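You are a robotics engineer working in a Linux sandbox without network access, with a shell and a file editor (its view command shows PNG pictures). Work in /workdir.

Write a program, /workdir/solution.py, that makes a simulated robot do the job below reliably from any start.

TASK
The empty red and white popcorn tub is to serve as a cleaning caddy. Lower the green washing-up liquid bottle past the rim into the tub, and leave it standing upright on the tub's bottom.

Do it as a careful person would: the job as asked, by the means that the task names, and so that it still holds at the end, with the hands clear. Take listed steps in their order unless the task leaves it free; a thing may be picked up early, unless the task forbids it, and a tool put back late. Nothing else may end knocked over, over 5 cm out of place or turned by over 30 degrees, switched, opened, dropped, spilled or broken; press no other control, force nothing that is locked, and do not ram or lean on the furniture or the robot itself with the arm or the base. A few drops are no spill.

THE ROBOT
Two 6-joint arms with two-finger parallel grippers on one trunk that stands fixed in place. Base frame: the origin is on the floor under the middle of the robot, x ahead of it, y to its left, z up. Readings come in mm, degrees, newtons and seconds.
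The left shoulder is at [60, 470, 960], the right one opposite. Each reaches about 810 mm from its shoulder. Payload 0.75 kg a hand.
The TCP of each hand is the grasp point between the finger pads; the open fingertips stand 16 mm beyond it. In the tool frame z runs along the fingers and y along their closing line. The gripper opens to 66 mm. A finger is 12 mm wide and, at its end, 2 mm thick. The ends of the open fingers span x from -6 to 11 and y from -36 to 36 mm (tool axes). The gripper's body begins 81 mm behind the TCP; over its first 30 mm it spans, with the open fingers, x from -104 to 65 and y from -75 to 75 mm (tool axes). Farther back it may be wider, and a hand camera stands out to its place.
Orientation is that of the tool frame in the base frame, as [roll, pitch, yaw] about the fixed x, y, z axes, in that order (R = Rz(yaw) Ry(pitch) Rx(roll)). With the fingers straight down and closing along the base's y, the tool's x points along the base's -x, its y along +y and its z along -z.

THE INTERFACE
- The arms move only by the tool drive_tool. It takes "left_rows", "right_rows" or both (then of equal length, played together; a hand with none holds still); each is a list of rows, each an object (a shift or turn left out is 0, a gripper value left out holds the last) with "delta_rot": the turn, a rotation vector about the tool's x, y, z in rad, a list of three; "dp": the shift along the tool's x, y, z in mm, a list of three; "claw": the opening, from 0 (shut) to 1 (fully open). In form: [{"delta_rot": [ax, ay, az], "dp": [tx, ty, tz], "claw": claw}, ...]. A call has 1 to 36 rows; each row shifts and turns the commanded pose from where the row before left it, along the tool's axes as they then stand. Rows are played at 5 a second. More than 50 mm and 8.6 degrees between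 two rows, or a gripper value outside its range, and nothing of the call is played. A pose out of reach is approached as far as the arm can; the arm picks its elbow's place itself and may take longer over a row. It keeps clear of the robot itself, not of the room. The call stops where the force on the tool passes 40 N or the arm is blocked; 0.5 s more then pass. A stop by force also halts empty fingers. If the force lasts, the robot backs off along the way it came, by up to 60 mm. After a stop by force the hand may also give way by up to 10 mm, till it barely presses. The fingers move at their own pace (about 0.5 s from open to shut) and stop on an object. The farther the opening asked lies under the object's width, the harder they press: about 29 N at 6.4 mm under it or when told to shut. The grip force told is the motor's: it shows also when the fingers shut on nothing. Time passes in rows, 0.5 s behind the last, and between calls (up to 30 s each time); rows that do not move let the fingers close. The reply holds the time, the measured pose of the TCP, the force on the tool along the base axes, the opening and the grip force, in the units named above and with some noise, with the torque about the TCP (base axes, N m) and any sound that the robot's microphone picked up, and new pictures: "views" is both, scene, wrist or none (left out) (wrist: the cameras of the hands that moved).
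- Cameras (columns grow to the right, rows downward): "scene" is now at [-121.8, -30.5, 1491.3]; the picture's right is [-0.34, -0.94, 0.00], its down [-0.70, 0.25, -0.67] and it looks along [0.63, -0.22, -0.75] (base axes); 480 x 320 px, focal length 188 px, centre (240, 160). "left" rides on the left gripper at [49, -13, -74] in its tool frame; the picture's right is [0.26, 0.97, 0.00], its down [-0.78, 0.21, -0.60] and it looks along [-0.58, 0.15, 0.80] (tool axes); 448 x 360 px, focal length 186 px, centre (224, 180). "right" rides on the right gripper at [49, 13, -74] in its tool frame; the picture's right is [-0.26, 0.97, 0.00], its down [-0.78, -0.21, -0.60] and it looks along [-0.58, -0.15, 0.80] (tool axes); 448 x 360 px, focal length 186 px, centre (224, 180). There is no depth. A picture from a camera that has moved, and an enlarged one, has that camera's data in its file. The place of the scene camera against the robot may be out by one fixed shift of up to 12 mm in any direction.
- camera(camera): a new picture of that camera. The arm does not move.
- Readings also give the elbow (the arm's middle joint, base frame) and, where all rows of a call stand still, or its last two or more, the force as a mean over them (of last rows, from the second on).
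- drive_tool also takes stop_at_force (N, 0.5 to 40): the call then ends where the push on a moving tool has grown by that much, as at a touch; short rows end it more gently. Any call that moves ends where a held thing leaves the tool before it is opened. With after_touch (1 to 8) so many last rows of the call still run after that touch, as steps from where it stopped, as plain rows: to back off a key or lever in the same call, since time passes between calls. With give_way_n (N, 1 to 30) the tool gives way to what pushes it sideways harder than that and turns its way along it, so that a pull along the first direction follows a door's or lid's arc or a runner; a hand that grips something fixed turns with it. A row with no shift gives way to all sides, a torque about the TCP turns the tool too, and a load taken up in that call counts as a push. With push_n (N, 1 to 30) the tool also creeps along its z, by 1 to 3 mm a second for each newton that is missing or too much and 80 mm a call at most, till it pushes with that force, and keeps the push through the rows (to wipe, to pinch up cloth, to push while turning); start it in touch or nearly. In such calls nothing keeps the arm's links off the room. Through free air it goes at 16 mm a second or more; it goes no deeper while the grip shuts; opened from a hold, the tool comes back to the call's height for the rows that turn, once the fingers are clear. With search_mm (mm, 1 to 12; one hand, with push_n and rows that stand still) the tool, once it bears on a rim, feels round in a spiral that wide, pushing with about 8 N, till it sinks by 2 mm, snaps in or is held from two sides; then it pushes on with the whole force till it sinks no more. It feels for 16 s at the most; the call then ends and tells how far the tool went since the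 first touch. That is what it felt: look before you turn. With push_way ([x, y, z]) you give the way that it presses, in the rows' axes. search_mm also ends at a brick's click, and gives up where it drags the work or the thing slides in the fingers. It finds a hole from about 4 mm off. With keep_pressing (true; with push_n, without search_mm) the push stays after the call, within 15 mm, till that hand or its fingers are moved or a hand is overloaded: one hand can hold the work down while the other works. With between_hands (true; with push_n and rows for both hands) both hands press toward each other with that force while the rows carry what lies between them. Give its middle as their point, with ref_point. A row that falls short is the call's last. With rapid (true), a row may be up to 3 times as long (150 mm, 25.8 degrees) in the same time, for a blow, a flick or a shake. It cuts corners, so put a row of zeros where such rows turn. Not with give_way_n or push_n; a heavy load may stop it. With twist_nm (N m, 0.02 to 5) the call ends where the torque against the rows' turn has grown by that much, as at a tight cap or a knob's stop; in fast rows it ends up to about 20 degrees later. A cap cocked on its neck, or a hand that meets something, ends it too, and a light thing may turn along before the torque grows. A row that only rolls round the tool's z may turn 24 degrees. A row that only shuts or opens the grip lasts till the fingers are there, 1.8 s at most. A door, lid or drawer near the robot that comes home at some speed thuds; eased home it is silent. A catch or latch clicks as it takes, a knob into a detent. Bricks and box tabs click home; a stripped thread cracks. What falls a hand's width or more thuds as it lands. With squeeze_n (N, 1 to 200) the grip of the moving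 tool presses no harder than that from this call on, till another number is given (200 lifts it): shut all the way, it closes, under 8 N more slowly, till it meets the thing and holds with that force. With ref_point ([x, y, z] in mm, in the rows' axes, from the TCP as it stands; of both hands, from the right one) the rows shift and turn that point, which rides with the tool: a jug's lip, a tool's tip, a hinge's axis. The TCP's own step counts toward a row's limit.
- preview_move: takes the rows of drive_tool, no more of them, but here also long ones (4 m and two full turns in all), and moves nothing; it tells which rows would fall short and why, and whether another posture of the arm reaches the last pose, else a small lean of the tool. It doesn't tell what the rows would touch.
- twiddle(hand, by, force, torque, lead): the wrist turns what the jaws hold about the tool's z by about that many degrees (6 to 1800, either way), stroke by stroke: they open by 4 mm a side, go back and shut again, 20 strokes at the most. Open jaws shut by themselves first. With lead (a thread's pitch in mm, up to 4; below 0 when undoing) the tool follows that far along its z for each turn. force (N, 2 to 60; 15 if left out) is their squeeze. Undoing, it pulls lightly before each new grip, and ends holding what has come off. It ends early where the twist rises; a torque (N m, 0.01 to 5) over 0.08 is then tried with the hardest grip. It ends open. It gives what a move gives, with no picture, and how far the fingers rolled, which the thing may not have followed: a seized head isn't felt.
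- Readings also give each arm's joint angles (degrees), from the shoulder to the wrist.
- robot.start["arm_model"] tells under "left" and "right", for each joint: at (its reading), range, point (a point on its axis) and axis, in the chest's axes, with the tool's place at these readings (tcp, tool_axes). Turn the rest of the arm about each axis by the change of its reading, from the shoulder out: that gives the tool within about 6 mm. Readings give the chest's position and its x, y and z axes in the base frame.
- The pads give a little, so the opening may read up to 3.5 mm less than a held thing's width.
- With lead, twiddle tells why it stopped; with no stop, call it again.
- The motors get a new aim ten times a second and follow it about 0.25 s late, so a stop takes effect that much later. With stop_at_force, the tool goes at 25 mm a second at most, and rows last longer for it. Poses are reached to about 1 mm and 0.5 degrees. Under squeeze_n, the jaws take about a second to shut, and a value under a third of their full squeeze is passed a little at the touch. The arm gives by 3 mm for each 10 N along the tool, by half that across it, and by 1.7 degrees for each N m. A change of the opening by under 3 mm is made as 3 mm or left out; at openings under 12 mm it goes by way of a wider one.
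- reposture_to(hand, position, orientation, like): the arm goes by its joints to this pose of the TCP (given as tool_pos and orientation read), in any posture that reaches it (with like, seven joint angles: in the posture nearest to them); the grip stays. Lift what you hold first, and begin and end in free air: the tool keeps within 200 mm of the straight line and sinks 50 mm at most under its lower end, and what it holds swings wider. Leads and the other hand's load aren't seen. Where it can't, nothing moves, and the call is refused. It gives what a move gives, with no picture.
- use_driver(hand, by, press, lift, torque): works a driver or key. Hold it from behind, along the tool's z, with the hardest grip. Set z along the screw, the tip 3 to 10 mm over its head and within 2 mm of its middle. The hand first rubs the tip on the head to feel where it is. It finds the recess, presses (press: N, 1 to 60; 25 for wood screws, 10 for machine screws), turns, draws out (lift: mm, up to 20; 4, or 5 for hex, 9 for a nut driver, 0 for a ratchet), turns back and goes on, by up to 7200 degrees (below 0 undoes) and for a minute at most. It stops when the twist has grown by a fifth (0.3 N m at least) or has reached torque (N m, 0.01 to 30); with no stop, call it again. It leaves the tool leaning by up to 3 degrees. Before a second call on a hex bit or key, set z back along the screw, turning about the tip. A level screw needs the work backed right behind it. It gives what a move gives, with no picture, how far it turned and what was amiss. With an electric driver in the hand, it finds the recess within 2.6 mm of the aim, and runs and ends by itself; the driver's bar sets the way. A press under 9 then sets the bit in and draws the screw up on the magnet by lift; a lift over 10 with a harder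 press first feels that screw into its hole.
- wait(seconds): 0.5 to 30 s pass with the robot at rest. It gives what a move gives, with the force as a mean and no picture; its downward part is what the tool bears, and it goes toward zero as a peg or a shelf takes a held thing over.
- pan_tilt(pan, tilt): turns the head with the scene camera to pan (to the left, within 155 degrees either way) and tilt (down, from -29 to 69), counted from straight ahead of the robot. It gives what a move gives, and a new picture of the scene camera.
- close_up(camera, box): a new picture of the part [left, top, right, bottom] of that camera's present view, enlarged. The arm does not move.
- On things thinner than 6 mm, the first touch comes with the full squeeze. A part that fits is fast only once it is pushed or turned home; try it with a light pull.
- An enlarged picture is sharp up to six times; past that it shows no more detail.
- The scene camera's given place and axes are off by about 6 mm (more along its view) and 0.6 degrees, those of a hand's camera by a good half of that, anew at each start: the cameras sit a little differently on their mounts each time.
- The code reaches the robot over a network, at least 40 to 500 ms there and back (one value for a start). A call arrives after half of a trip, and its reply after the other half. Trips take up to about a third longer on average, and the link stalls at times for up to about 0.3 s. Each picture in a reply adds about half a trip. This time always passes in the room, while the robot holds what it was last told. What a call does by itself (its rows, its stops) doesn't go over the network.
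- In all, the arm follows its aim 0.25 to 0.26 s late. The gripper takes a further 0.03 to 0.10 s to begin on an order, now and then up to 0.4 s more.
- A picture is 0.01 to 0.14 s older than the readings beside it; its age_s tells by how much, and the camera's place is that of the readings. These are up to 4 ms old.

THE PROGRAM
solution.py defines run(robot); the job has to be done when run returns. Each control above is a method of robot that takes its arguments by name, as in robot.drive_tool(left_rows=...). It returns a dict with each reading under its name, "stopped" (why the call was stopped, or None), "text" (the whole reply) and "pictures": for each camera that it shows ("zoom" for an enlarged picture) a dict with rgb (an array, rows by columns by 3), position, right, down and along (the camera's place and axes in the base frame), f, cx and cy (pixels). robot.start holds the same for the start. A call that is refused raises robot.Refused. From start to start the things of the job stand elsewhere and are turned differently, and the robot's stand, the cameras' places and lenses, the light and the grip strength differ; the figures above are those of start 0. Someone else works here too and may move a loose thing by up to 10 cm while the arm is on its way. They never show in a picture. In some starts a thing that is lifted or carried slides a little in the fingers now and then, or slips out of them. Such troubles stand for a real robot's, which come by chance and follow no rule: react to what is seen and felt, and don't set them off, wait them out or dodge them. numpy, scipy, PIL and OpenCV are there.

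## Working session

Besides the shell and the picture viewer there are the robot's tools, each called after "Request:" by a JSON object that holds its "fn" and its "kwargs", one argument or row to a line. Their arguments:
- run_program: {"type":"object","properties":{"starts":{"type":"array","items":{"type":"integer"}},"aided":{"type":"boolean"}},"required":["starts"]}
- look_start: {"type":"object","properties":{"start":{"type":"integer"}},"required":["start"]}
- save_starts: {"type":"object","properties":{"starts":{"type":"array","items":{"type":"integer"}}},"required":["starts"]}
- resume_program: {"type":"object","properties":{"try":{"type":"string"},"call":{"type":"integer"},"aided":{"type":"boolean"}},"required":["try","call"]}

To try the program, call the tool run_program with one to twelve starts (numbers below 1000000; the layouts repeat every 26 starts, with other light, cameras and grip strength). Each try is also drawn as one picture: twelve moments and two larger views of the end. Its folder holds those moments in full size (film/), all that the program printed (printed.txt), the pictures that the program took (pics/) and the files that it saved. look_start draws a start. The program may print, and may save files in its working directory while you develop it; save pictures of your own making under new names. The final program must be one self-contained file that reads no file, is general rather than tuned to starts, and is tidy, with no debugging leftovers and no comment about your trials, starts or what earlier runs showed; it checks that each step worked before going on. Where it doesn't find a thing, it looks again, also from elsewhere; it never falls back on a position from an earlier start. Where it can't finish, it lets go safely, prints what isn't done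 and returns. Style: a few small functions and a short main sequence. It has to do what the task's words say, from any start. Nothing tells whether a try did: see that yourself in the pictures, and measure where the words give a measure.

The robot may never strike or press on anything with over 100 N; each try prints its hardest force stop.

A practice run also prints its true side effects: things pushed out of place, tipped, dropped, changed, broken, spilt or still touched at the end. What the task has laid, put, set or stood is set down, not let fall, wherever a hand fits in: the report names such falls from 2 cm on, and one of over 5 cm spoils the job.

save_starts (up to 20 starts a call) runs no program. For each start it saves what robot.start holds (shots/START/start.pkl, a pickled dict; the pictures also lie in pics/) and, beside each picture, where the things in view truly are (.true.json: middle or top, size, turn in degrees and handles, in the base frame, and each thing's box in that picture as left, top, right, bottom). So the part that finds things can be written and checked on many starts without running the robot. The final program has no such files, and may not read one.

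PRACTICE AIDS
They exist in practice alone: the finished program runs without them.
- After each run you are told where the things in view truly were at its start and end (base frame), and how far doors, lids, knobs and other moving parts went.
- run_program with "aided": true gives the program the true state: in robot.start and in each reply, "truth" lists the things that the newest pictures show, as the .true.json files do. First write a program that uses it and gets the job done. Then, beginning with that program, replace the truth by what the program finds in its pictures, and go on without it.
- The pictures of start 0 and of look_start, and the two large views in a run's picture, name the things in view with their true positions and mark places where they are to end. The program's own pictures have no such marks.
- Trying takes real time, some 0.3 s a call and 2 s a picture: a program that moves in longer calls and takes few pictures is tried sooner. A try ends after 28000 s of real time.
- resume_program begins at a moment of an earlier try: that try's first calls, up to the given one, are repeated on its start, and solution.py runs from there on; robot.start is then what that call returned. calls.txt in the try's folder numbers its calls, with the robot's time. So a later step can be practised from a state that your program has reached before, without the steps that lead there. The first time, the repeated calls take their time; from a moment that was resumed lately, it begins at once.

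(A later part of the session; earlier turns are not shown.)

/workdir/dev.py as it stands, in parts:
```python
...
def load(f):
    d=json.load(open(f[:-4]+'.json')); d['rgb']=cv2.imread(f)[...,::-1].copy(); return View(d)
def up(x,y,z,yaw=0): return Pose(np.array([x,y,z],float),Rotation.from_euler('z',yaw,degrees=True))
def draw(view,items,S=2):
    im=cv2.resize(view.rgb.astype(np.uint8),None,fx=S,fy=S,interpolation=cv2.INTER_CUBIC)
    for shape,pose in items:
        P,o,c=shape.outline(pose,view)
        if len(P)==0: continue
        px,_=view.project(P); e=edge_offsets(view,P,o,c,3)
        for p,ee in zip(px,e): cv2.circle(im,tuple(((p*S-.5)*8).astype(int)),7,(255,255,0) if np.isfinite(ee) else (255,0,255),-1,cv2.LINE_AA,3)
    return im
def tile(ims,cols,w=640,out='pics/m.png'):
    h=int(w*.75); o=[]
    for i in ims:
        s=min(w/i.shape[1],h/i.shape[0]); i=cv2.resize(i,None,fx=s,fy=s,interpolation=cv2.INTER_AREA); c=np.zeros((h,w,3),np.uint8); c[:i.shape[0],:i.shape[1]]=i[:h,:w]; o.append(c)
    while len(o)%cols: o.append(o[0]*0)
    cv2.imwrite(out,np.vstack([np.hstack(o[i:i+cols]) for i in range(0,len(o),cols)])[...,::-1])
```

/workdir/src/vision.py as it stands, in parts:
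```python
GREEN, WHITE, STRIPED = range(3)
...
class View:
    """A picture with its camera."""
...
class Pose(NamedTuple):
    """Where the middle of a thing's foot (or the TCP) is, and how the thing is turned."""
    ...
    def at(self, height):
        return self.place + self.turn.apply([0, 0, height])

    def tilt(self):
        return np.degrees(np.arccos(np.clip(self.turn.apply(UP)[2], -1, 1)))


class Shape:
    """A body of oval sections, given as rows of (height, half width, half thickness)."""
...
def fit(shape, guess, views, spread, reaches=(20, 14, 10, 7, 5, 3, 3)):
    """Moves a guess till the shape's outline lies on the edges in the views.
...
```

```bash
cd /workdir; cat >> dev.py <<'E'
def asview(d):
    v=View.__new__(View); v.__dict__.update(d); return v
def collected():
    out=[]
    for f in sorted(glob.glob('runs/009_*/log.pkl')):
        V,T,_=pickle.load(open(f,'rb')); b=T['washing-up liquid']; t=T['popcorn tub']
        out.append(({k:asview(v) for k,v in V.items()},up(*b['centre'][:2],697,b['yaw']),up(*t['centre'][:2],697,t['yaw'])))
    return out
E
cat > prof3.py <<'E'
from dev import *
def tpaint(p): return np.where(p[:,2]>130,WHITE,STRIPED)
def bpaint(p): return np.where((p[:,2]>193)|((p[:,2]>35)&(p[:,2]<95)&(abs(p[:,0])<27)),WHITE,GREEN)
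def mk(r0,r1,h,lip=3): return Shape([(0,1,1),(0,r0,r0),(h-4,r1-lip,r1-lip),(h-4,r1,r1),(h,r1,r1),(h,1,1)],tpaint)
D=collected()
from scipy.optimize import minimize
def ev(x):
    T=mk(*x); return [[fit(T,t,[V[k]],[30,30,30,1,1,.01],(12,8,5,3,3)) for V,b,t in D] for k in('tub','ltub')]
for x in [(60,79,135,3),(63,82,135,3),(64,84,135,3),(64,84,140,3),(62,84,140,3),(66,84,140,3),(64,84,145,3),(64,84,140,1.5),(64,84,140,4.5)]:
    F=ev(x); print(x,*[(np.mean([f[1] for f in G]).round(2),np.mean([f[0].place-d[2].place for f,d in zip(G,D)],0)) for G in F])
T=mk(64,84,140); ims=[]
B=Shape([[0.0, 1.0, 1.0], [0.0, 33.1, 17.5], [4.0, 37.4, 24.0], [12.0, 37.5, 24.6], [30.0, 38.1, 25.2], [50.0, 37.2, 23.3], [70.0, 33, 24], [90.0, 36.9, 25], [110.0, 38.9, 25], [125.0, 38.6, 25.0], [140.0, 34.6, 21.5], [155.0, 27.7, 18.5], [170.0, 21.6, 17], [183.0, 15.5, 15], [194.4, 13, 13], [194.4, 15.5, 15.5], [210.1, 15.5, 15.5], [210.1, 9.6, 9.6], [223.0, 9.6, 9.6], [225.0, 7.0, 7.0], [225.0, 1.0, 1.0]],bpaint,.2)
for V,b,t in D:
    o=[]
    for k in ('tub','ltub'): p,s=fit(T,t,[V[k]],[30,30,30,1,1,.01]); o+=[p.place-t.place,round(s,2)]
    print('T',*o); o=[]
    for k in ('bottle','r1','r2'): 
        p,s=max([fit(B,Pose(b.place+d*np.array([-.54,.84,0]),b.turn),[V[k]],[30,30,30,1.5,1.5,3]) for d in(-25,0,25)],key=lambda f:f[1]); o+=[p.at(200)-b.at(200),round(p.tilt(),1),round(s,2)]
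    print('      B',*o)
for V,b,t in D[:4]:
    ims+=[V['wide'].rgb.astype(np.uint8)]+[draw(V[k],[(T,fit(T,t,[V[k]],[30,30,30,1,1,.01])[0])]) for k in('tub','ltub')]+[V['r1'].rgb.astype(np.uint8)]
tile(ims,4,420)
E
python3 prof3.py
```

```text
(60, 79, 135, 3) (np.float64(0.78), array([-21.6,   2.5,  31.2])) (np.float64(0.47), array([-1.6,  5.3, -3.4]))
(63, 82, 135, 3) (np.float64(0.83), array([-3.2,  2.7, 10.2])) (np.float64(0.53), array([ 3.9,  4. , -7.4]))
(64, 84, 135, 3) (np.float64(0.81), array([ 6.6,  2.7, -2.6])) (np.float64(0.51), array([  7.1,   0.7, -10. ]))
(64, 84, 140, 3) (np.float64(0.82), array([ 13.7,   2.6, -12.4])) (np.float64(0.51), array([ 11.2,  -3.2, -14.4]))
(62, 84, 140, 3) (np.float64(0.77), array([ 7.9,  2.7, -8.2])) (np.float64(0.51), array([  7.4,   0. , -12.1]))
(66, 84, 140, 3) (np.float64(0.8), array([ 19.3,   2.7, -16.5])) (np.float64(0.49), array([ 14.6,  -6.4, -16.7]))
(64, 84, 145, 3) (np.float64(0.74), array([ 19.3,   2.6, -20.9])) (np.float64(0.51), array([ 16.2,  -7.4, -20.9]))
(64, 84, 140, 1.5) (np.float64(0.82), array([ 14.2,   2.6, -13.1])) (np.float64(0.52), array([ 12.3,  -4.3, -15.9]))
(64, 84, 140, 4.5) (np.float64(0.77), array([ 13.5,   2.6, -12.3])) (np.float64(0.48), array([ 10.8,  -2.7, -13.8]))
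T [12.4 -1.4 -5.1] 0.84 [ 23.6   5.8 -19.5] 0.58
      B [ 0.2 -0.   9. ] 0.5 0.83 [-7.9  4.2  2.6] 4.0 0.66 [-16.8  21.1   0.1] 2.4 0.94
T [ 17.5   0.1 -10.5] 0.82 [ 14.6 -13.5 -33.2] 0.48
      B [6.1 4.9 7.1] 1.0 0.81 [-1.  -1.2  3.9] 3.5 0.66 [-1.9 -4.3  3.2] 2.1 0.89
T [ 13.3  12.4 -25.3] 0.79 [ 12.8   6.7 -13. ] 0.56
      B [  4.4  10.9 -11.1] 0.5 0.66 [ 1.7 -3.5  0.9] 1.8 0.65 [ 6.3 -3.   0.4] 1.6 0.95
T [ 27.7 -16.8  -7.4] 0.82 [  5.8  -6.1 -13.9] 0.76
      B [ 12.6 -17.6   8.3] 0.7 0.69 [3.5 5.9 5.2] 1.8 0.67 [3.1 8.2 6.3] 0.7 0.93
T [ 16.7  15.5 -16.3] 0.88 [ 11.7   9.2 -23.7] 0.52
      B [10.2 14.7 -4.7] 0.3 0.68 [ 0.1 13.9  8.3] 4.7 0.48 [-23.   24.    8.7] 3.1 0.81
T [-1.4  6.6 -1.5] 0.78 [14.7  1.6 -2.2] 0.59
      B [-7.2  7.3 11.1] 0.7 0.77 [ 4.4 -1.7  7.2] 2.3 0.75 [ 1.8 -8.5  7.7] 0.9 0.94
T [ 10.    1.7 -21.1] 0.79 [ -0.5 -12.5  -9.3] 0.64
      B [-2.4  3.  -4.2] 0.5 0.74 [ -3.4 -12.9 -13.4] 0.6 0.77 [  9.8 -11.2 -13.3] 0.9 0.93
```

View /workdir/pics/m.png

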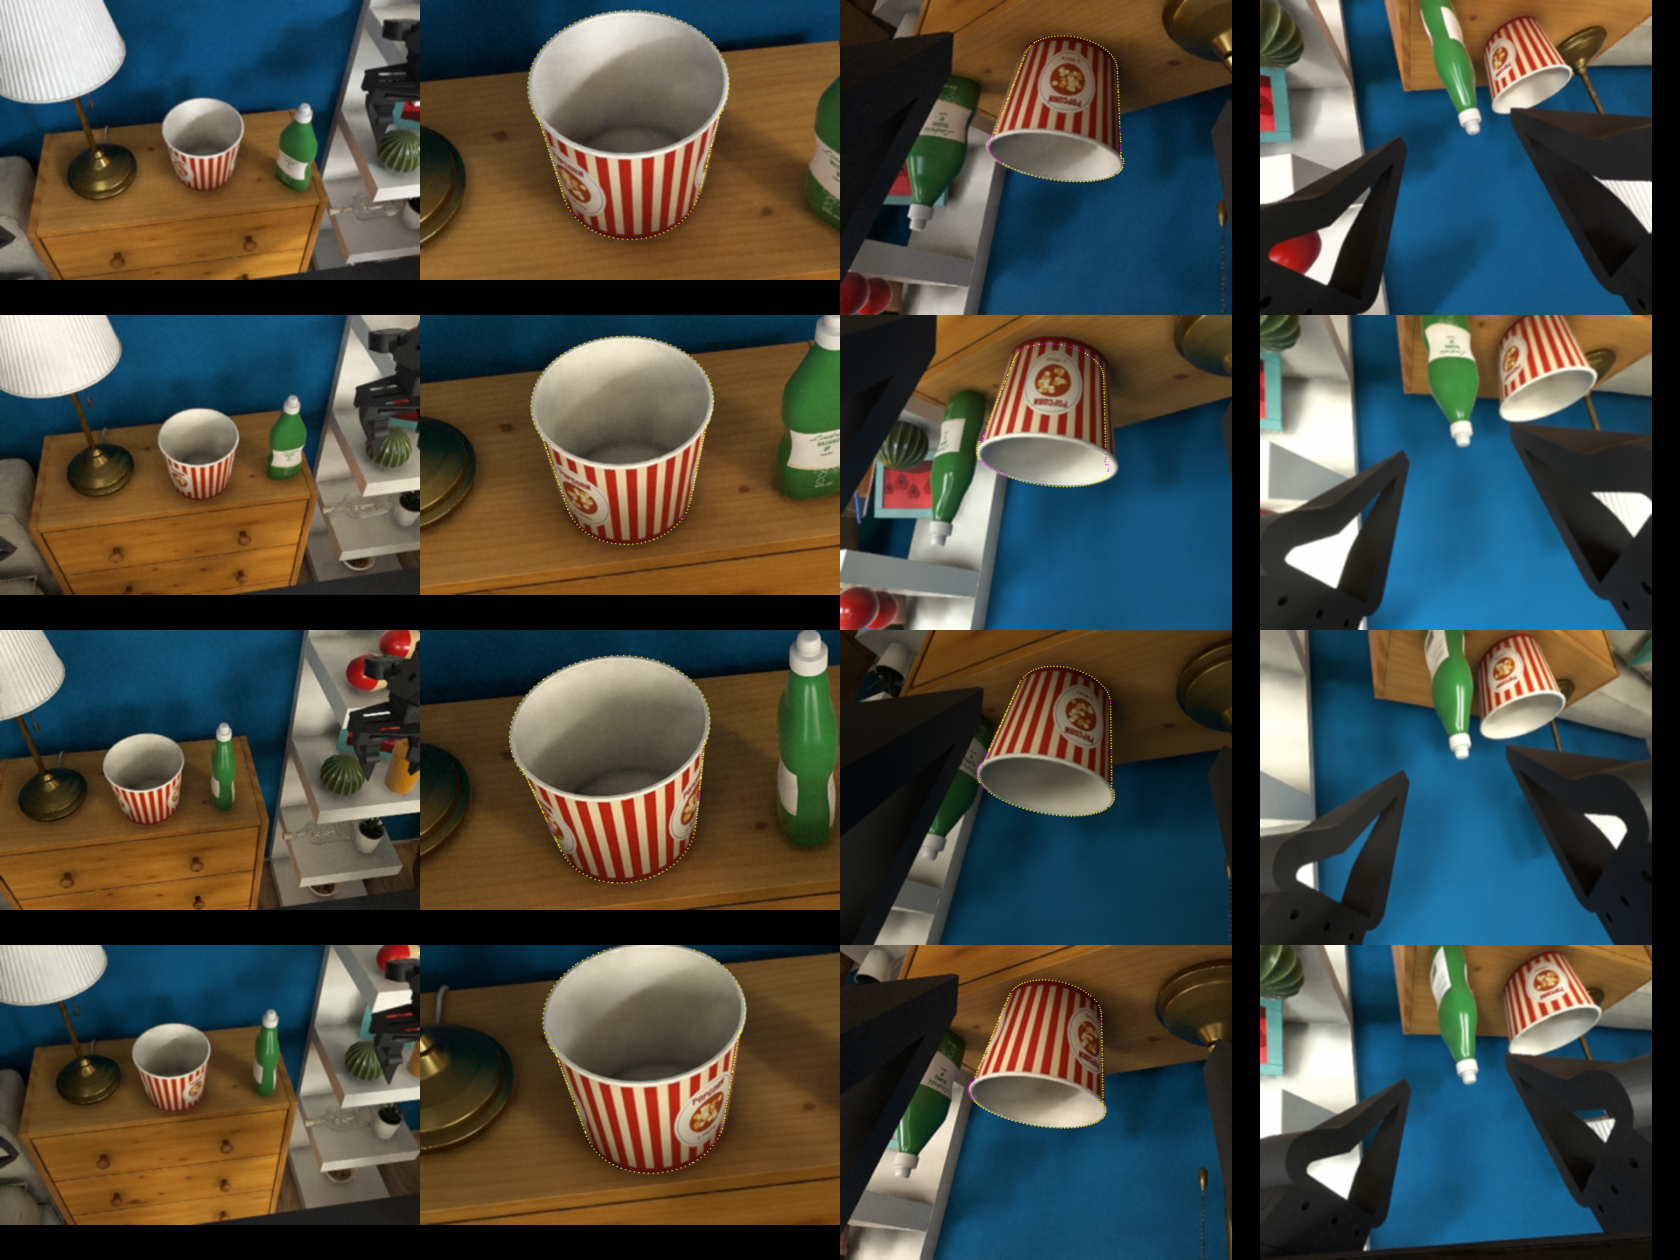

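```bash
cd /workdir; cat > prof3.py <<'E'
from dev import *
import time
def tpaint(p): return np.where(p[:,2]>130,WHITE,STRIPED)
def mk(r0,r1,h,lip=3): return Shape([(0,1,1),(0,r0,r0),(h-5,r1-lip,r1-lip),(h-4,r1-.7,r1-.7),(h-2.5,r1,r1),(h-1,r1-.7,r1-.7),(h,r1-2,r1-2),(h,1,1)],tpaint)
D=collected()
def ev(x):
    T=mk(*x); return [[fit(T,t,[V[k]],[30,30,30,s,s,.01]) for V,b,t in D] for k,s in(('tub',1),('ltub',4))]
for x in [(63,82,135,3),(63,83,135,3),(63,83,137,3),(62,83,137,3),(64,83,137,3),(63,83,137,2),(63,83,137,4),(63,83,140,3),(63,84,137,3)]:
    t0=time.time(); F=ev(x); print(x,*[(float(np.mean([f[1] for f in G]).round(2)),np.mean([f[0].place-d[2].place for f,d in zip(G,D)],0)) for G in F],round(time.time()-t0,1))
T=mk(63,83,137); ims=[]
for V,b,t in D:
    o=[]
    for k,s in (('tub',1),('ltub',4)): p,s=fit(T,t,[V[k]],[30,30,30,s,s,.01]); o+=[p.place-t.place,np.degrees((p.turn*t.turn.inv()).as_rotvec()),round(s,2)]
    print('T',*o)
for V,b,t in D[:3]:
    ims+=[draw(V['ltub'],[(T,fit(T,t,[V['ltub']],[30,30,30,4,4,.01])[0])],3)[:750,250:1150]]
tile(ims,3,640)
E
python3 prof3.py
```

```text
(63, 82, 135, 3) (0.83, array([-5.5,  2.7, 13.4])) (0.61, array([ 3.3,  6.1, -5.4])) 0.2
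(63, 83, 135, 3) (0.81, array([-2.3,  2.6,  8.4])) (0.6, array([ 4.8,  4.7, -6.7])) 0.2
(63, 83, 137, 3) (0.83, array([0.9, 2.7, 4.2])) (0.6, array([ 5. ,  4.8, -9. ])) 0.2
(62, 83, 137, 3) (0.8, array([-2.3,  2.7,  6.5])) (0.61, array([ 3.9,  5. , -8.1])) 0.2
(64, 83, 137, 3) (0.83, array([3.4, 2.7, 2.4])) (0.59, array([  6.9,   3.4, -10. ])) 0.2
(63, 83, 137, 2) (0.82, array([1.3, 2.6, 3.6])) (0.62, array([ 6.8,  2.4, -9.3])) 0.2
(63, 83, 137, 4) (0.81, array([0.5, 2.6, 4.7])) (0.61, array([ 6.2,  3.1, -9.9])) 0.2
(63, 83, 140, 3) (0.81, array([ 5. ,  2.6, -1.6])) (0.6, array([  5.7,   4.3, -12.3])) 0.2
(63, 84, 137, 3) (0.8, array([ 3.6,  2.5, -0.1])) (0.59, array([  7.6,   1.5, -10.3])) 0.2
T [-0.3 -0.4 11.4] [ 0.  -0.3  0. ] 0.87 [ 18.5  10.6 -13.5] [-2.3  0.3  0. ] 0.52
T [4.3 1.5 6.4] [-1.1 -0.  -0. ] 0.81 [  6.9  -5.7 -24.7] [0.1 3.  0. ] 0.47
T [-0.1 11.3 -8. ] [ 0.1  0.5 -0. ] 0.81 [ 5.8 12.6 -5.7] [ 0.9  0.1 -0. ] 0.6
T [ 13.4 -16.7   9.4] [ 0.3 -0.6 -0. ] 0.78 [-1.1 -0.2 -7. ] [-0.7  1.3 -0. ] 0.72
T [ 5.  14.7  0.1] [-0.3 -0.1 -0. ] 0.89 [  1.7  15.6 -13.8] [-2.4  5.7  0. ] 0.66
T [-13.3   6.7  14.4] [-0.   0.1  0. ] 0.8 [9.7 6.  3.6] [-3.4  1.5  0. ] 0.58
T [-3.   1.5 -4.2] [-0.2  0.4  0. ] 0.82 [-6.4 -5.5 -2.2] [ 2.6 -1.8 -0. ] 0.65
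```

View /workdir/pics/m.png

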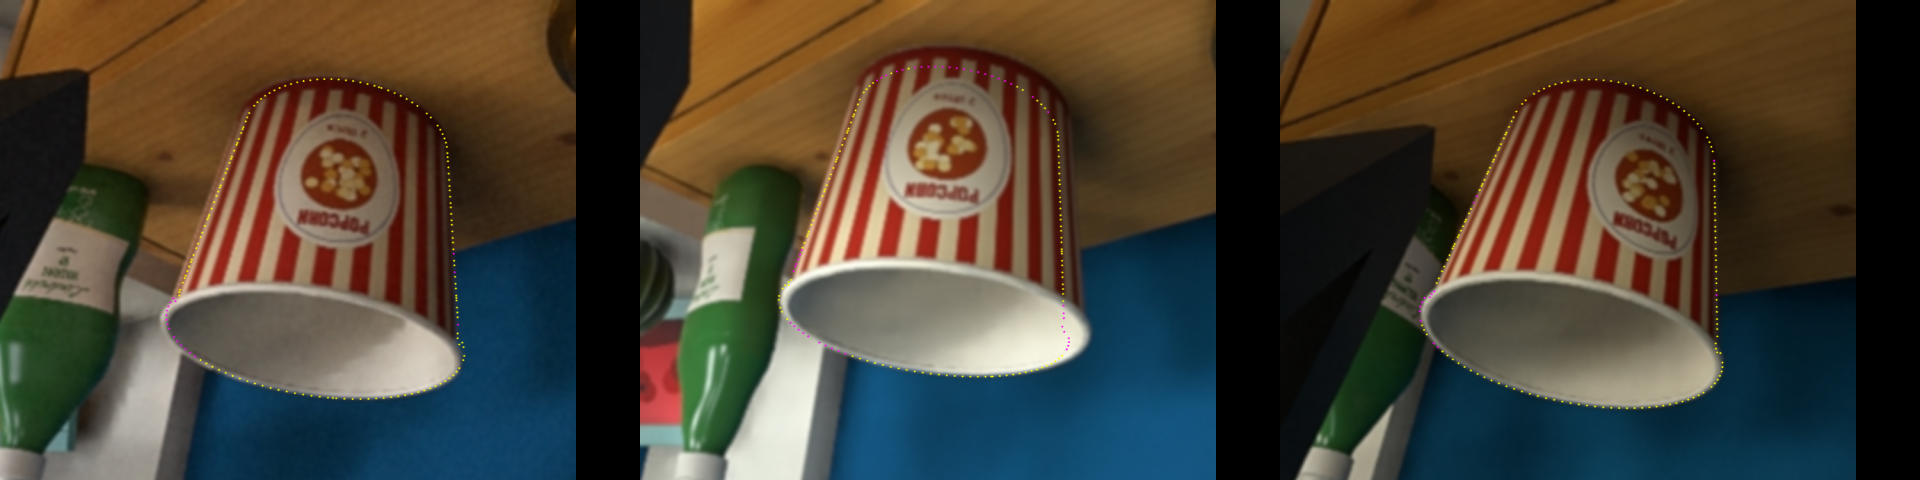

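```bash
cd /workdir && ls && for f in src/*.py dev.py mont.py; do echo "=== $f"; cat $f; done
```

```text
an.py
dev.py
mont.py
ov.py
pics
pnp.py
prof.py
prof2.py
prof3.py
rect.py
rect2.py
rect3.py
rect4.py
rect5.py
runs
shots
solution.py
src
start0
=== src/collect.py
import pickle
def run(robot):
    rig=Rig(robot); log=[]
    T={t['name']:t for t in robot.start['truth'] if 'centre' in t}
    b=np.array(T['washing-up liquid']['centre']); t=np.array(T['popcorn tub']['centre'])
    for h,ways in (('left',[(250,None,1000)]),('right',[(280,None,1020),(280,-340,1020)])):
        for x,y,z in ways:
            p=rig.tool(h); rig.move(h,Pose(np.array([x,p.place[1] if y is None else y,z],float),p.turn),20,30)
    rig.move('left',reaching('left',cartesian('left',polar('left',t)[0],300,0),62),20,30)
    rig.turn_head(-8,45)
    v={}
    v['wide']=rig.close_up('scene',np.array([520,-90,780.]),300)
    v['tub']=rig.close_up('scene',t,120); v['bottle']=rig.close_up('scene',b,130)
    v['left']=rig.picture('left'); v['ltub']=rig.close_up('left',t+[0,0,60],190)
    rig.move('right',reaching('right',b+[0,0,93+70],45,back=140),10,25); v['r1']=rig.picture('right')
    print(rig.readings['right_joint angles'],rig.readings['left_joint angles'])
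    rig.move('right',reaching('right',b+[0,0,93+15],20,back=70),5,25); v['r2']=rig.picture('right')
    print(rig.readings['right_joint angles'],rig.readings['right_tool_pos'])
    pickle.dump(({k:x.__dict__ for k,x in v.items()},T,[x for x in rig.readings['truth'] if x['name'] in('washing-up liquid','popcorn tub')]),open('log.pkl','wb'))
=== src/head.py
"""Stands the washing-up liquid bottle upright in the popcorn tub. Lengths in mm."""
from typing import NamedTuple

import cv2
import numpy as np
from scipy.spatial.transform import Rotation

UP = np.array([0.0, 0.0, 1.0])
=== src/rig.py
SHOULDER = {"left": np.array([60.0, 470.0, 960.0]), "right": np.array([60.0, -470.0, 960.0])}


def about_z(angle):
    return Rotation.from_rotvec(angle * UP)


def polar(hand, point):
    """Bearing, distance and height of a point, counted from that arm's shoulder."""
    x, y, z = point - SHOULDER[hand]
    return np.array([np.arctan2(y, x), np.hypot(x, y), z])


def cartesian(hand, bearing, distance, height):
    return SHOULDER[hand] + [distance * np.cos(bearing), distance * np.sin(bearing), height]


def reaching(hand, point, pitch, roll=0.0, back=0.0):
    """The tool pose that points away from the shoulder, pitch degrees downward, back mm short of a point."""
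    bearing, distance, height = polar(hand, point)
    turn = about_z(bearing) * Rotation.from_euler("YZ", [90 + pitch, roll], degrees=True)
    return Pose(cartesian(hand, bearing, distance - back, height), turn)


class Rig:
    """The robot with its latest readings."""

    def __init__(self, robot):
        self.robot = robot
        self.readings = robot.start
        self.lenses = dict(robot.start["pictures"])

    def tool(self, hand="right"):
        turn = Rotation.from_euler("xyz", self.readings[hand + "_orientation"], degrees=True)
        return Pose(np.array(self.readings[hand + "_tool_pos"], float), turn)

    def drive(self, hand, rows, **options):
        self.readings = self.robot.drive_tool(**{hand + "_rows": rows}, **options)
        return self.readings["stopped"]

    def sweep(self, hand, goal, step, **options):
        """One call that swings the tool round the shoulder to a pose; returns why it stopped, if it did."""
        start = self.tool(hand)
        first, last = polar(hand, start.place), polar(hand, goal.place)
        lean = about_z(-first[0]) * start.turn
        change = (lean.inv() * about_z(-last[0]) * goal.turn).as_rotvec()
        length = max(np.linalg.norm(goal.place - start.place), 300 * np.linalg.norm(change))
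        rows, before = [], start
        for share in np.linspace(0, 1, int(min(36, length // step + 1)) + 1)[1:]:
            where = first + share * (last - first)
            pose = Pose(cartesian(hand, *where), about_z(where[0]) * lean * Rotation.from_rotvec(share * change))
            rows.append({"dp": before.turn.inv().apply(pose.place - before.place).tolist(),
                         "delta_rot": (before.turn.inv() * pose.turn).as_rotvec().tolist()})
            before = pose
        return self.drive(hand, rows, **options)

    def move(self, hand, goal, within=8.0, step=20.0):
        """Goes to a pose, making up for what the arm falls short; returns the distance left."""
        for _ in range(3):
            stopped = self.sweep(hand, goal, step)
            left = np.linalg.norm(self.tool(hand).place - goal.place)
            if stopped or left < within:
                break
        return left

    def picture(self, camera):
        self.lenses[camera] = self.robot.camera(camera=camera)["pictures"][camera]
        return View(self.lenses[camera])

    def turn_head(self, pan, tilt):
        self.readings = self.robot.pan_tilt(pan=pan, tilt=tilt)
        self.lenses["scene"] = self.readings["pictures"]["scene"]

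    def close_up(self, camera, point, radius):
        """An enlarged view of a ball round a point, from a camera that has not moved since its last picture."""
        whole = View(self.lenses[camera])
        middle, depth = whole.project(point)
        half = whole.size / 2 * np.clip(2 * radius * whole.f / depth / whole.size[1], 1 / 6, 1)
        middle = np.clip(middle, half, whole.size - half)
        box = np.r_[middle - half, middle + half].round().astype(int).tolist()
        return View(self.robot.close_up(camera=camera, box=box)["pictures"]["zoom"])
=== src/vision.py
GREEN, WHITE, STRIPED = range(3)


def ramp(value, low, high):
    return np.clip((value - low) / (high - low), 0, 1)


def colours(rgb):
    """How well each colour fits the classes: green, white, striped, red and the robot's black."""
    r, g, b = np.moveaxis(rgb, -1, 0)
    top, low = rgb.max(-1), rgb.min(-1)
    chroma = (top - low) / (top + 10)
    green = ramp((g - np.maximum(r, b)) / (g + 10), 0.08, 0.2)
    white = ramp(chroma, 0.48, 0.34) * ramp(top, 60, 90) * (1 - green)
    red = ramp((g - b) / np.maximum(r - b, 1), 0.36, 0.24) * ramp((r - np.maximum(g, b)) / (r + 10), 0.2, 0.35)
    black = ramp(chroma, 0.4, 0.3) * ramp(top, 90, 60)
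    return np.stack([green, white, np.maximum(white, red), red, black], -1)


class View:
    """A picture with its camera."""

    def __init__(self, picture):
        self.rgb = cv2.GaussianBlur(picture["rgb"].astype(np.float32), (0, 0), 0.8)
        self.eye = np.array(picture["position"], float)
        self.axes = np.array([picture["right"], picture["down"], picture["along"]], float)
        self.f = picture["f"]
        self.centre = np.array([picture["cx"], picture["cy"]])
        self.size = np.array(self.rgb.shape[1::-1])

    def project(self, points):
        local = (points - self.eye) @ self.axes.T
        depth = np.maximum(local[..., 2], 1.0)
        return self.centre + self.f * local[..., :2] / depth[..., None], depth

    def ray(self, pixel):
        """The step along a pixel's line of sight for each mm of depth."""
        return np.append((pixel - self.centre) / self.f, 1) @ self.axes

    def sample(self, pixels):
        pixels = pixels.astype(np.float32) - 0.5
        return cv2.remap(self.rgb, pixels[..., 0], pixels[..., 1], cv2.INTER_LINEAR, borderMode=cv2.BORDER_REPLICATE)


class Pose(NamedTuple):
    """Where the middle of a thing's foot (or the TCP) is, and how the thing is turned."""
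    place: np.ndarray
    turn: Rotation

    def at(self, height):
        return self.place + self.turn.apply([0, 0, height])

    def tilt(self):
        return np.degrees(np.arccos(np.clip(self.turn.apply(UP)[2], -1, 1)))


class Shape:
    """A body of oval sections, given as rows of (height, half width, half thickness)."""

    def __init__(self, profile, paint, squareness=0.0):
        rows = np.array(profile, float)
        along = np.r_[0, np.cumsum(np.linalg.norm(np.diff(rows[:, :2], axis=0), axis=1))]
        steps = np.linspace(0, along[-1], int(along[-1] / 1.5))
        z, a, b = (np.interp(steps, along, column)[:, None] for column in rows.T)
        angle = np.linspace(0, 2 * np.pi, 97)
        bulge = 1 + squareness * (a / b - 1) * np.sin(2 * angle) ** 2
        self.points = np.stack(np.broadcast_arrays(a * bulge * np.cos(angle), b * bulge * np.sin(angle), z), -1)
        ring = self.points[:, :-1]
        tangent = (np.roll(ring, -1, 1) - np.roll(ring, 1, 1))[:, np.r_[:96, 0]]
        normals = np.cross(tangent, np.gradient(self.points, axis=0))
        self.normals = normals / np.linalg.norm(normals, axis=-1, keepdims=True)
        self.rings = self.points[np.searchsorted(steps, along[1:-1]), ::3]
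        self.paint = paint
        self.height = rows[-1, 0]

    def mask(self, pose, view):
        pixels, _ = view.project(self.rings @ pose.turn.as_matrix().T + pose.place)
        pixels = (np.clip(pixels - 0.5, -4000, 4000) * 8).astype(np.int32)
        mask = np.zeros(view.rgb.shape[:2], np.uint8)
        for pair in zip(pixels, pixels[1:]):
            cv2.fillConvexPoly(mask, cv2.convexHull(np.vstack(pair)), 1, shift=3)
        return mask

    def outline(self, pose, view):
        """Points on the outline in that view, their outward directions in the picture and their colour classes."""
        turn = pose.turn.as_matrix()
        facing = (self.normals * ((view.eye - pose.place) @ turn - self.points)).sum(-1)
        both = np.concatenate([self.points, self.normals], -1)
        found = []
        for one, other in ((np.s_[:-1], np.s_[1:]), (np.s_[:, :-1], np.s_[:, 1:])):
            flips = facing[one] * facing[other] < 0
            share = (facing[one][flips] / (facing[one] - facing[other])[flips])[:, None]
            found.append(both[one][flips] * (1 - share) + both[other][flips] * share)
        local, normals = np.split(np.vstack(found), 2, axis=1)
        points = local @ turn.T + pose.place
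        pixels, depth = view.project(points)
        outward = normals @ turn.T @ view.axes[:2].T
        outward /= np.linalg.norm(outward, axis=1, keepdims=True) + 1e-9
        keep = np.flatnonzero((depth > 20) & np.all((pixels > 4) & (pixels < view.size - 4), axis=1))
        column, row = (pixels[keep] + 2.5 * outward[keep]).astype(int).T
        keep = keep[self.mask(pose, view)[row, column] == 0]
        keep = keep[np.unique((pixels[keep] // 3) @ [1, 1000], return_index=True)[1]]
        return points[keep], outward[keep], self.paint(local[keep])


def edge_offsets(view, points, outward, paint, reach):
    """How many pixels outward the true edge lies from each point; NaN where none shows within reach (mm)."""
    pixels, depth = view.project(points)
    span = max(3, int(reach * view.f / np.median(depth)))
    steps = np.arange(-span - 4, span + 5)
    lines = view.sample(pixels[:, None] + steps[:, None] * outward[:, None])
    classes = colours(lines)
    own = classes[np.arange(len(points)), :, paint]
    inside, outside = (own[:, :-8] + own[:, 2:-6]) / 2, (own[:, 6:-2] + own[:, 8:]) / 2
    change = np.linalg.norm(np.sqrt(lines[:, 2:]) - np.sqrt(lines[:, :-2]), axis=-1)
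    clear = inside * (1 - outside) * (1 - classes[:, 7:-1, -1])
    best = (change[:, 3:-3] * clear * np.exp(-(steps[4:-4] / span) ** 2 / 2)).argmax(1)
    each = np.arange(len(points))
    before, peak, after = (change[each, best + k] for k in (2, 3, 4))
    fine = np.clip((after - before) / (2 * np.maximum(2 * peak - before - after, 1e-3)), -1, 1)
    return np.where((clear[each, best] > 0.3) & (peak > 0.6), best - span + fine, np.nan)


def fit(shape, guess, views, spread, reaches=(20, 14, 10, 7, 5, 3, 3)):
    """Moves a guess till the shape's outline lies on the edges in the views.

    spread: how far the guess may be out along x, y, z (mm) and about them (degrees).
    Returns the pose and the share of its outline that lies on an edge.
    """
    stiffness = np.diag(np.r_[spread[:3], np.radians(spread[3:])] ** -2.0)
    pose, support = guess, 0.0
    for reach in reaches:
        slopes, misses = [], []
        for view in views:
            points, outward, paint = shape.outline(pose, view)
            if len(points) < 10:
                continue
            pixels, depth = view.project(points)
            lean = (outward * (pixels - view.centre)).sum(1) / view.f
            push = np.c_[outward, -lean] @ view.axes
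            slopes.append(np.c_[push, np.cross(points - pose.place, push)])
            misses.append(edge_offsets(view, points, outward, paint, reach) * depth / view.f)
        if not slopes:
            return guess, 0.0
        slope, miss = np.vstack(slopes), np.concatenate(misses)
        seen = np.isfinite(miss)
        slope, miss = slope[seen], miss[seen]
        drift = np.r_[pose.place - guess.place, (pose.turn * guess.turn.inv()).as_rotvec()]
        step = np.zeros(6)
        for scale in reach * np.array([1, 0.6, 0.4, 0.25, 0.25]):
            weight = 60 / len(seen) / scale ** 2 / (1 + ((miss - slope @ step) / scale) ** 2)
            step = np.linalg.solve((slope.T * weight) @ slope + stiffness, (slope.T * weight) @ miss - stiffness @ drift)
        pose = Pose(pose.place + step[:3], Rotation.from_rotvec(step[3:]) * pose.turn)
        support = np.exp(-((miss - slope @ step) / 1.5) ** 2).sum() / len(seen)
    return pose, support
=== dev.py
import json,glob,pickle,os
for f in ('head','vision'): exec(open(f'/workdir/src/{f}.py').read())
np.set_printoptions(precision=1,suppress=True,linewidth=200)
def load(f):
    d=json.load(open(f[:-4]+'.json')); d['rgb']=cv2.imread(f)[...,::-1].copy(); return View(d)
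def up(x,y,z,yaw=0): return Pose(np.array([x,y,z],float),Rotation.from_euler('z',yaw,degrees=True))
def draw(view,items,S=2):
    im=cv2.resize(view.rgb.astype(np.uint8),None,fx=S,fy=S,interpolation=cv2.INTER_CUBIC)
    for shape,pose in items:
        P,o,c=shape.outline(pose,view)
        if len(P)==0: continue
        px,_=view.project(P); e=edge_offsets(view,P,o,c,3)
        for p,ee in zip(px,e): cv2.circle(im,tuple(((p*S-.5)*8).astype(int)),7,(255,255,0) if np.isfinite(ee) else (255,0,255),-1,cv2.LINE_AA,3)
    return im
def tile(ims,cols,w=640,out='pics/m.png'):
    h=int(w*.75); o=[]
    for i in ims:
        s=min(w/i.shape[1],h/i.shape[0]); i=cv2.resize(i,None,fx=s,fy=s,interpolation=cv2.INTER_AREA); c=np.zeros((h,w,3),np.uint8); c[:i.shape[0],:i.shape[1]]=i[:h,:w]; o.append(c)
    while len(o)%cols: o.append(o[0]*0)
    cv2.imwrite(out,np.vstack([np.hstack(o[i:i+cols]) for i in range(0,len(o),cols)])[...,::-1])
def asview(d):
    v=View.__new__(View); v.__dict__.update(d); return v
def collected():
    out=[]
    for f in sorted(glob.glob('runs/009_*/log.pkl')):
        V,T,_=pickle.load(open(f,'rb')); b=T['washing-up liquid']; t=T['popcorn tub']
        out.append(({k:asview(v) for k,v in V.items()},up(*b['centre'][:2],697,b['yaw']),up(*t['centre'][:2],697,t['yaw'])))
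    return out
=== mont.py
import cv2,glob,sys,numpy as np
def mont(fs,out,cols=4,w=448,h=360):
    ims=[]
    for f in fs:
        i=cv2.imread(f); s=min(w/i.shape[1],h/i.shape[0]); i=cv2.resize(i,None,fx=s,fy=s,interpolation=cv2.INTER_AREA)
        c=np.zeros((h,w,3),np.uint8); c[:i.shape[0],:i.shape[1]]=i[:h,:w]
        cv2.putText(c,'/'.join(f.split('/')[-3::2]),(3,14),0,0.45,(0,255,255),1); ims.append(c)
    while len(ims)%cols: ims.append(ims[0]*0)
    cv2.imwrite(out,np.vstack([np.hstack(ims[i:i+cols]) for i in range(0,len(ims),cols)]))
if __name__=='__main__':
    mont(sys.argv[3:],'pics/m.png',int(sys.argv[1]),int(sys.argv[2]),int(int(sys.argv[2])*0.8))
```

```bash
cd /workdir && ls runs shots 2>/dev/null | head -100; cat prof3.py
```

```text
runs:
002_start1
003_start0
004_start0
004_start5
005_start2
005_start3
006_start3
007_start3
008_start3
009_start26
009_start27
009_start30
009_start32
009_start33
009_start34
009_start36

shots:
0
1
10
12
2
3
4
5
6
7
8
from dev import *
import time
def tpaint(p): return np.where(p[:,2]>130,WHITE,STRIPED)
def mk(r0,r1,h,lip=3): return Shape([(0,1,1),(0,r0,r0),(h-5,r1-lip,r1-lip),(h-4,r1-.7,r1-.7),(h-2.5,r1,r1),(h-1,r1-.7,r1-.7),(h,r1-2,r1-2),(h,1,1)],tpaint)
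D=collected()
def ev(x):
    T=mk(*x); return [[fit(T,t,[V[k]],[30,30,30,s,s,.01]) for V,b,t in D] for k,s in(('tub',1),('ltub',4))]
for x in [(63,82,135,3),(63,83,135,3),(63,83,137,3),(62,83,137,3),(64,83,137,3),(63,83,137,2),(63,83,137,4),(63,83,140,3),(63,84,137,3)]:
    t0=time.time(); F=ev(x); print(x,*[(float(np.mean([f[1] for f in G]).round(2)),np.mean([f[0].place-d[2].place for f,d in zip(G,D)],0)) for G in F],round(time.time()-t0,1))
T=mk(63,83,137); ims=[]
for V,b,t in D:
    o=[]
    for k,s in (('tub',1),('ltub',4)): p,s=fit(T,t,[V[k]],[30,30,30,s,s,.01]); o+=[p.place-t.place,np.degrees((p.turn*t.turn.inv()).as_rotvec()),round(s,2)]
    print('T',*o)
for V,b,t in D[:3]:
    ims+=[draw(V['ltub'],[(T,fit(T,t,[V['ltub']],[30,30,30,4,4,.01])[0])],3)[:750,250:1150]]
tile(ims,3,640)
```

```bash
cd /workdir && cat > v1.py <<'E'
from dev import *
D=collected()
ims=[]
for V,b,t in D[:4]:
    for k in ('wide','left','ltub'): ims.append(V[k].rgb.astype(np.uint8))
tile(ims,3,600)
E
python3 v1.py
```

```text
(no output)
```

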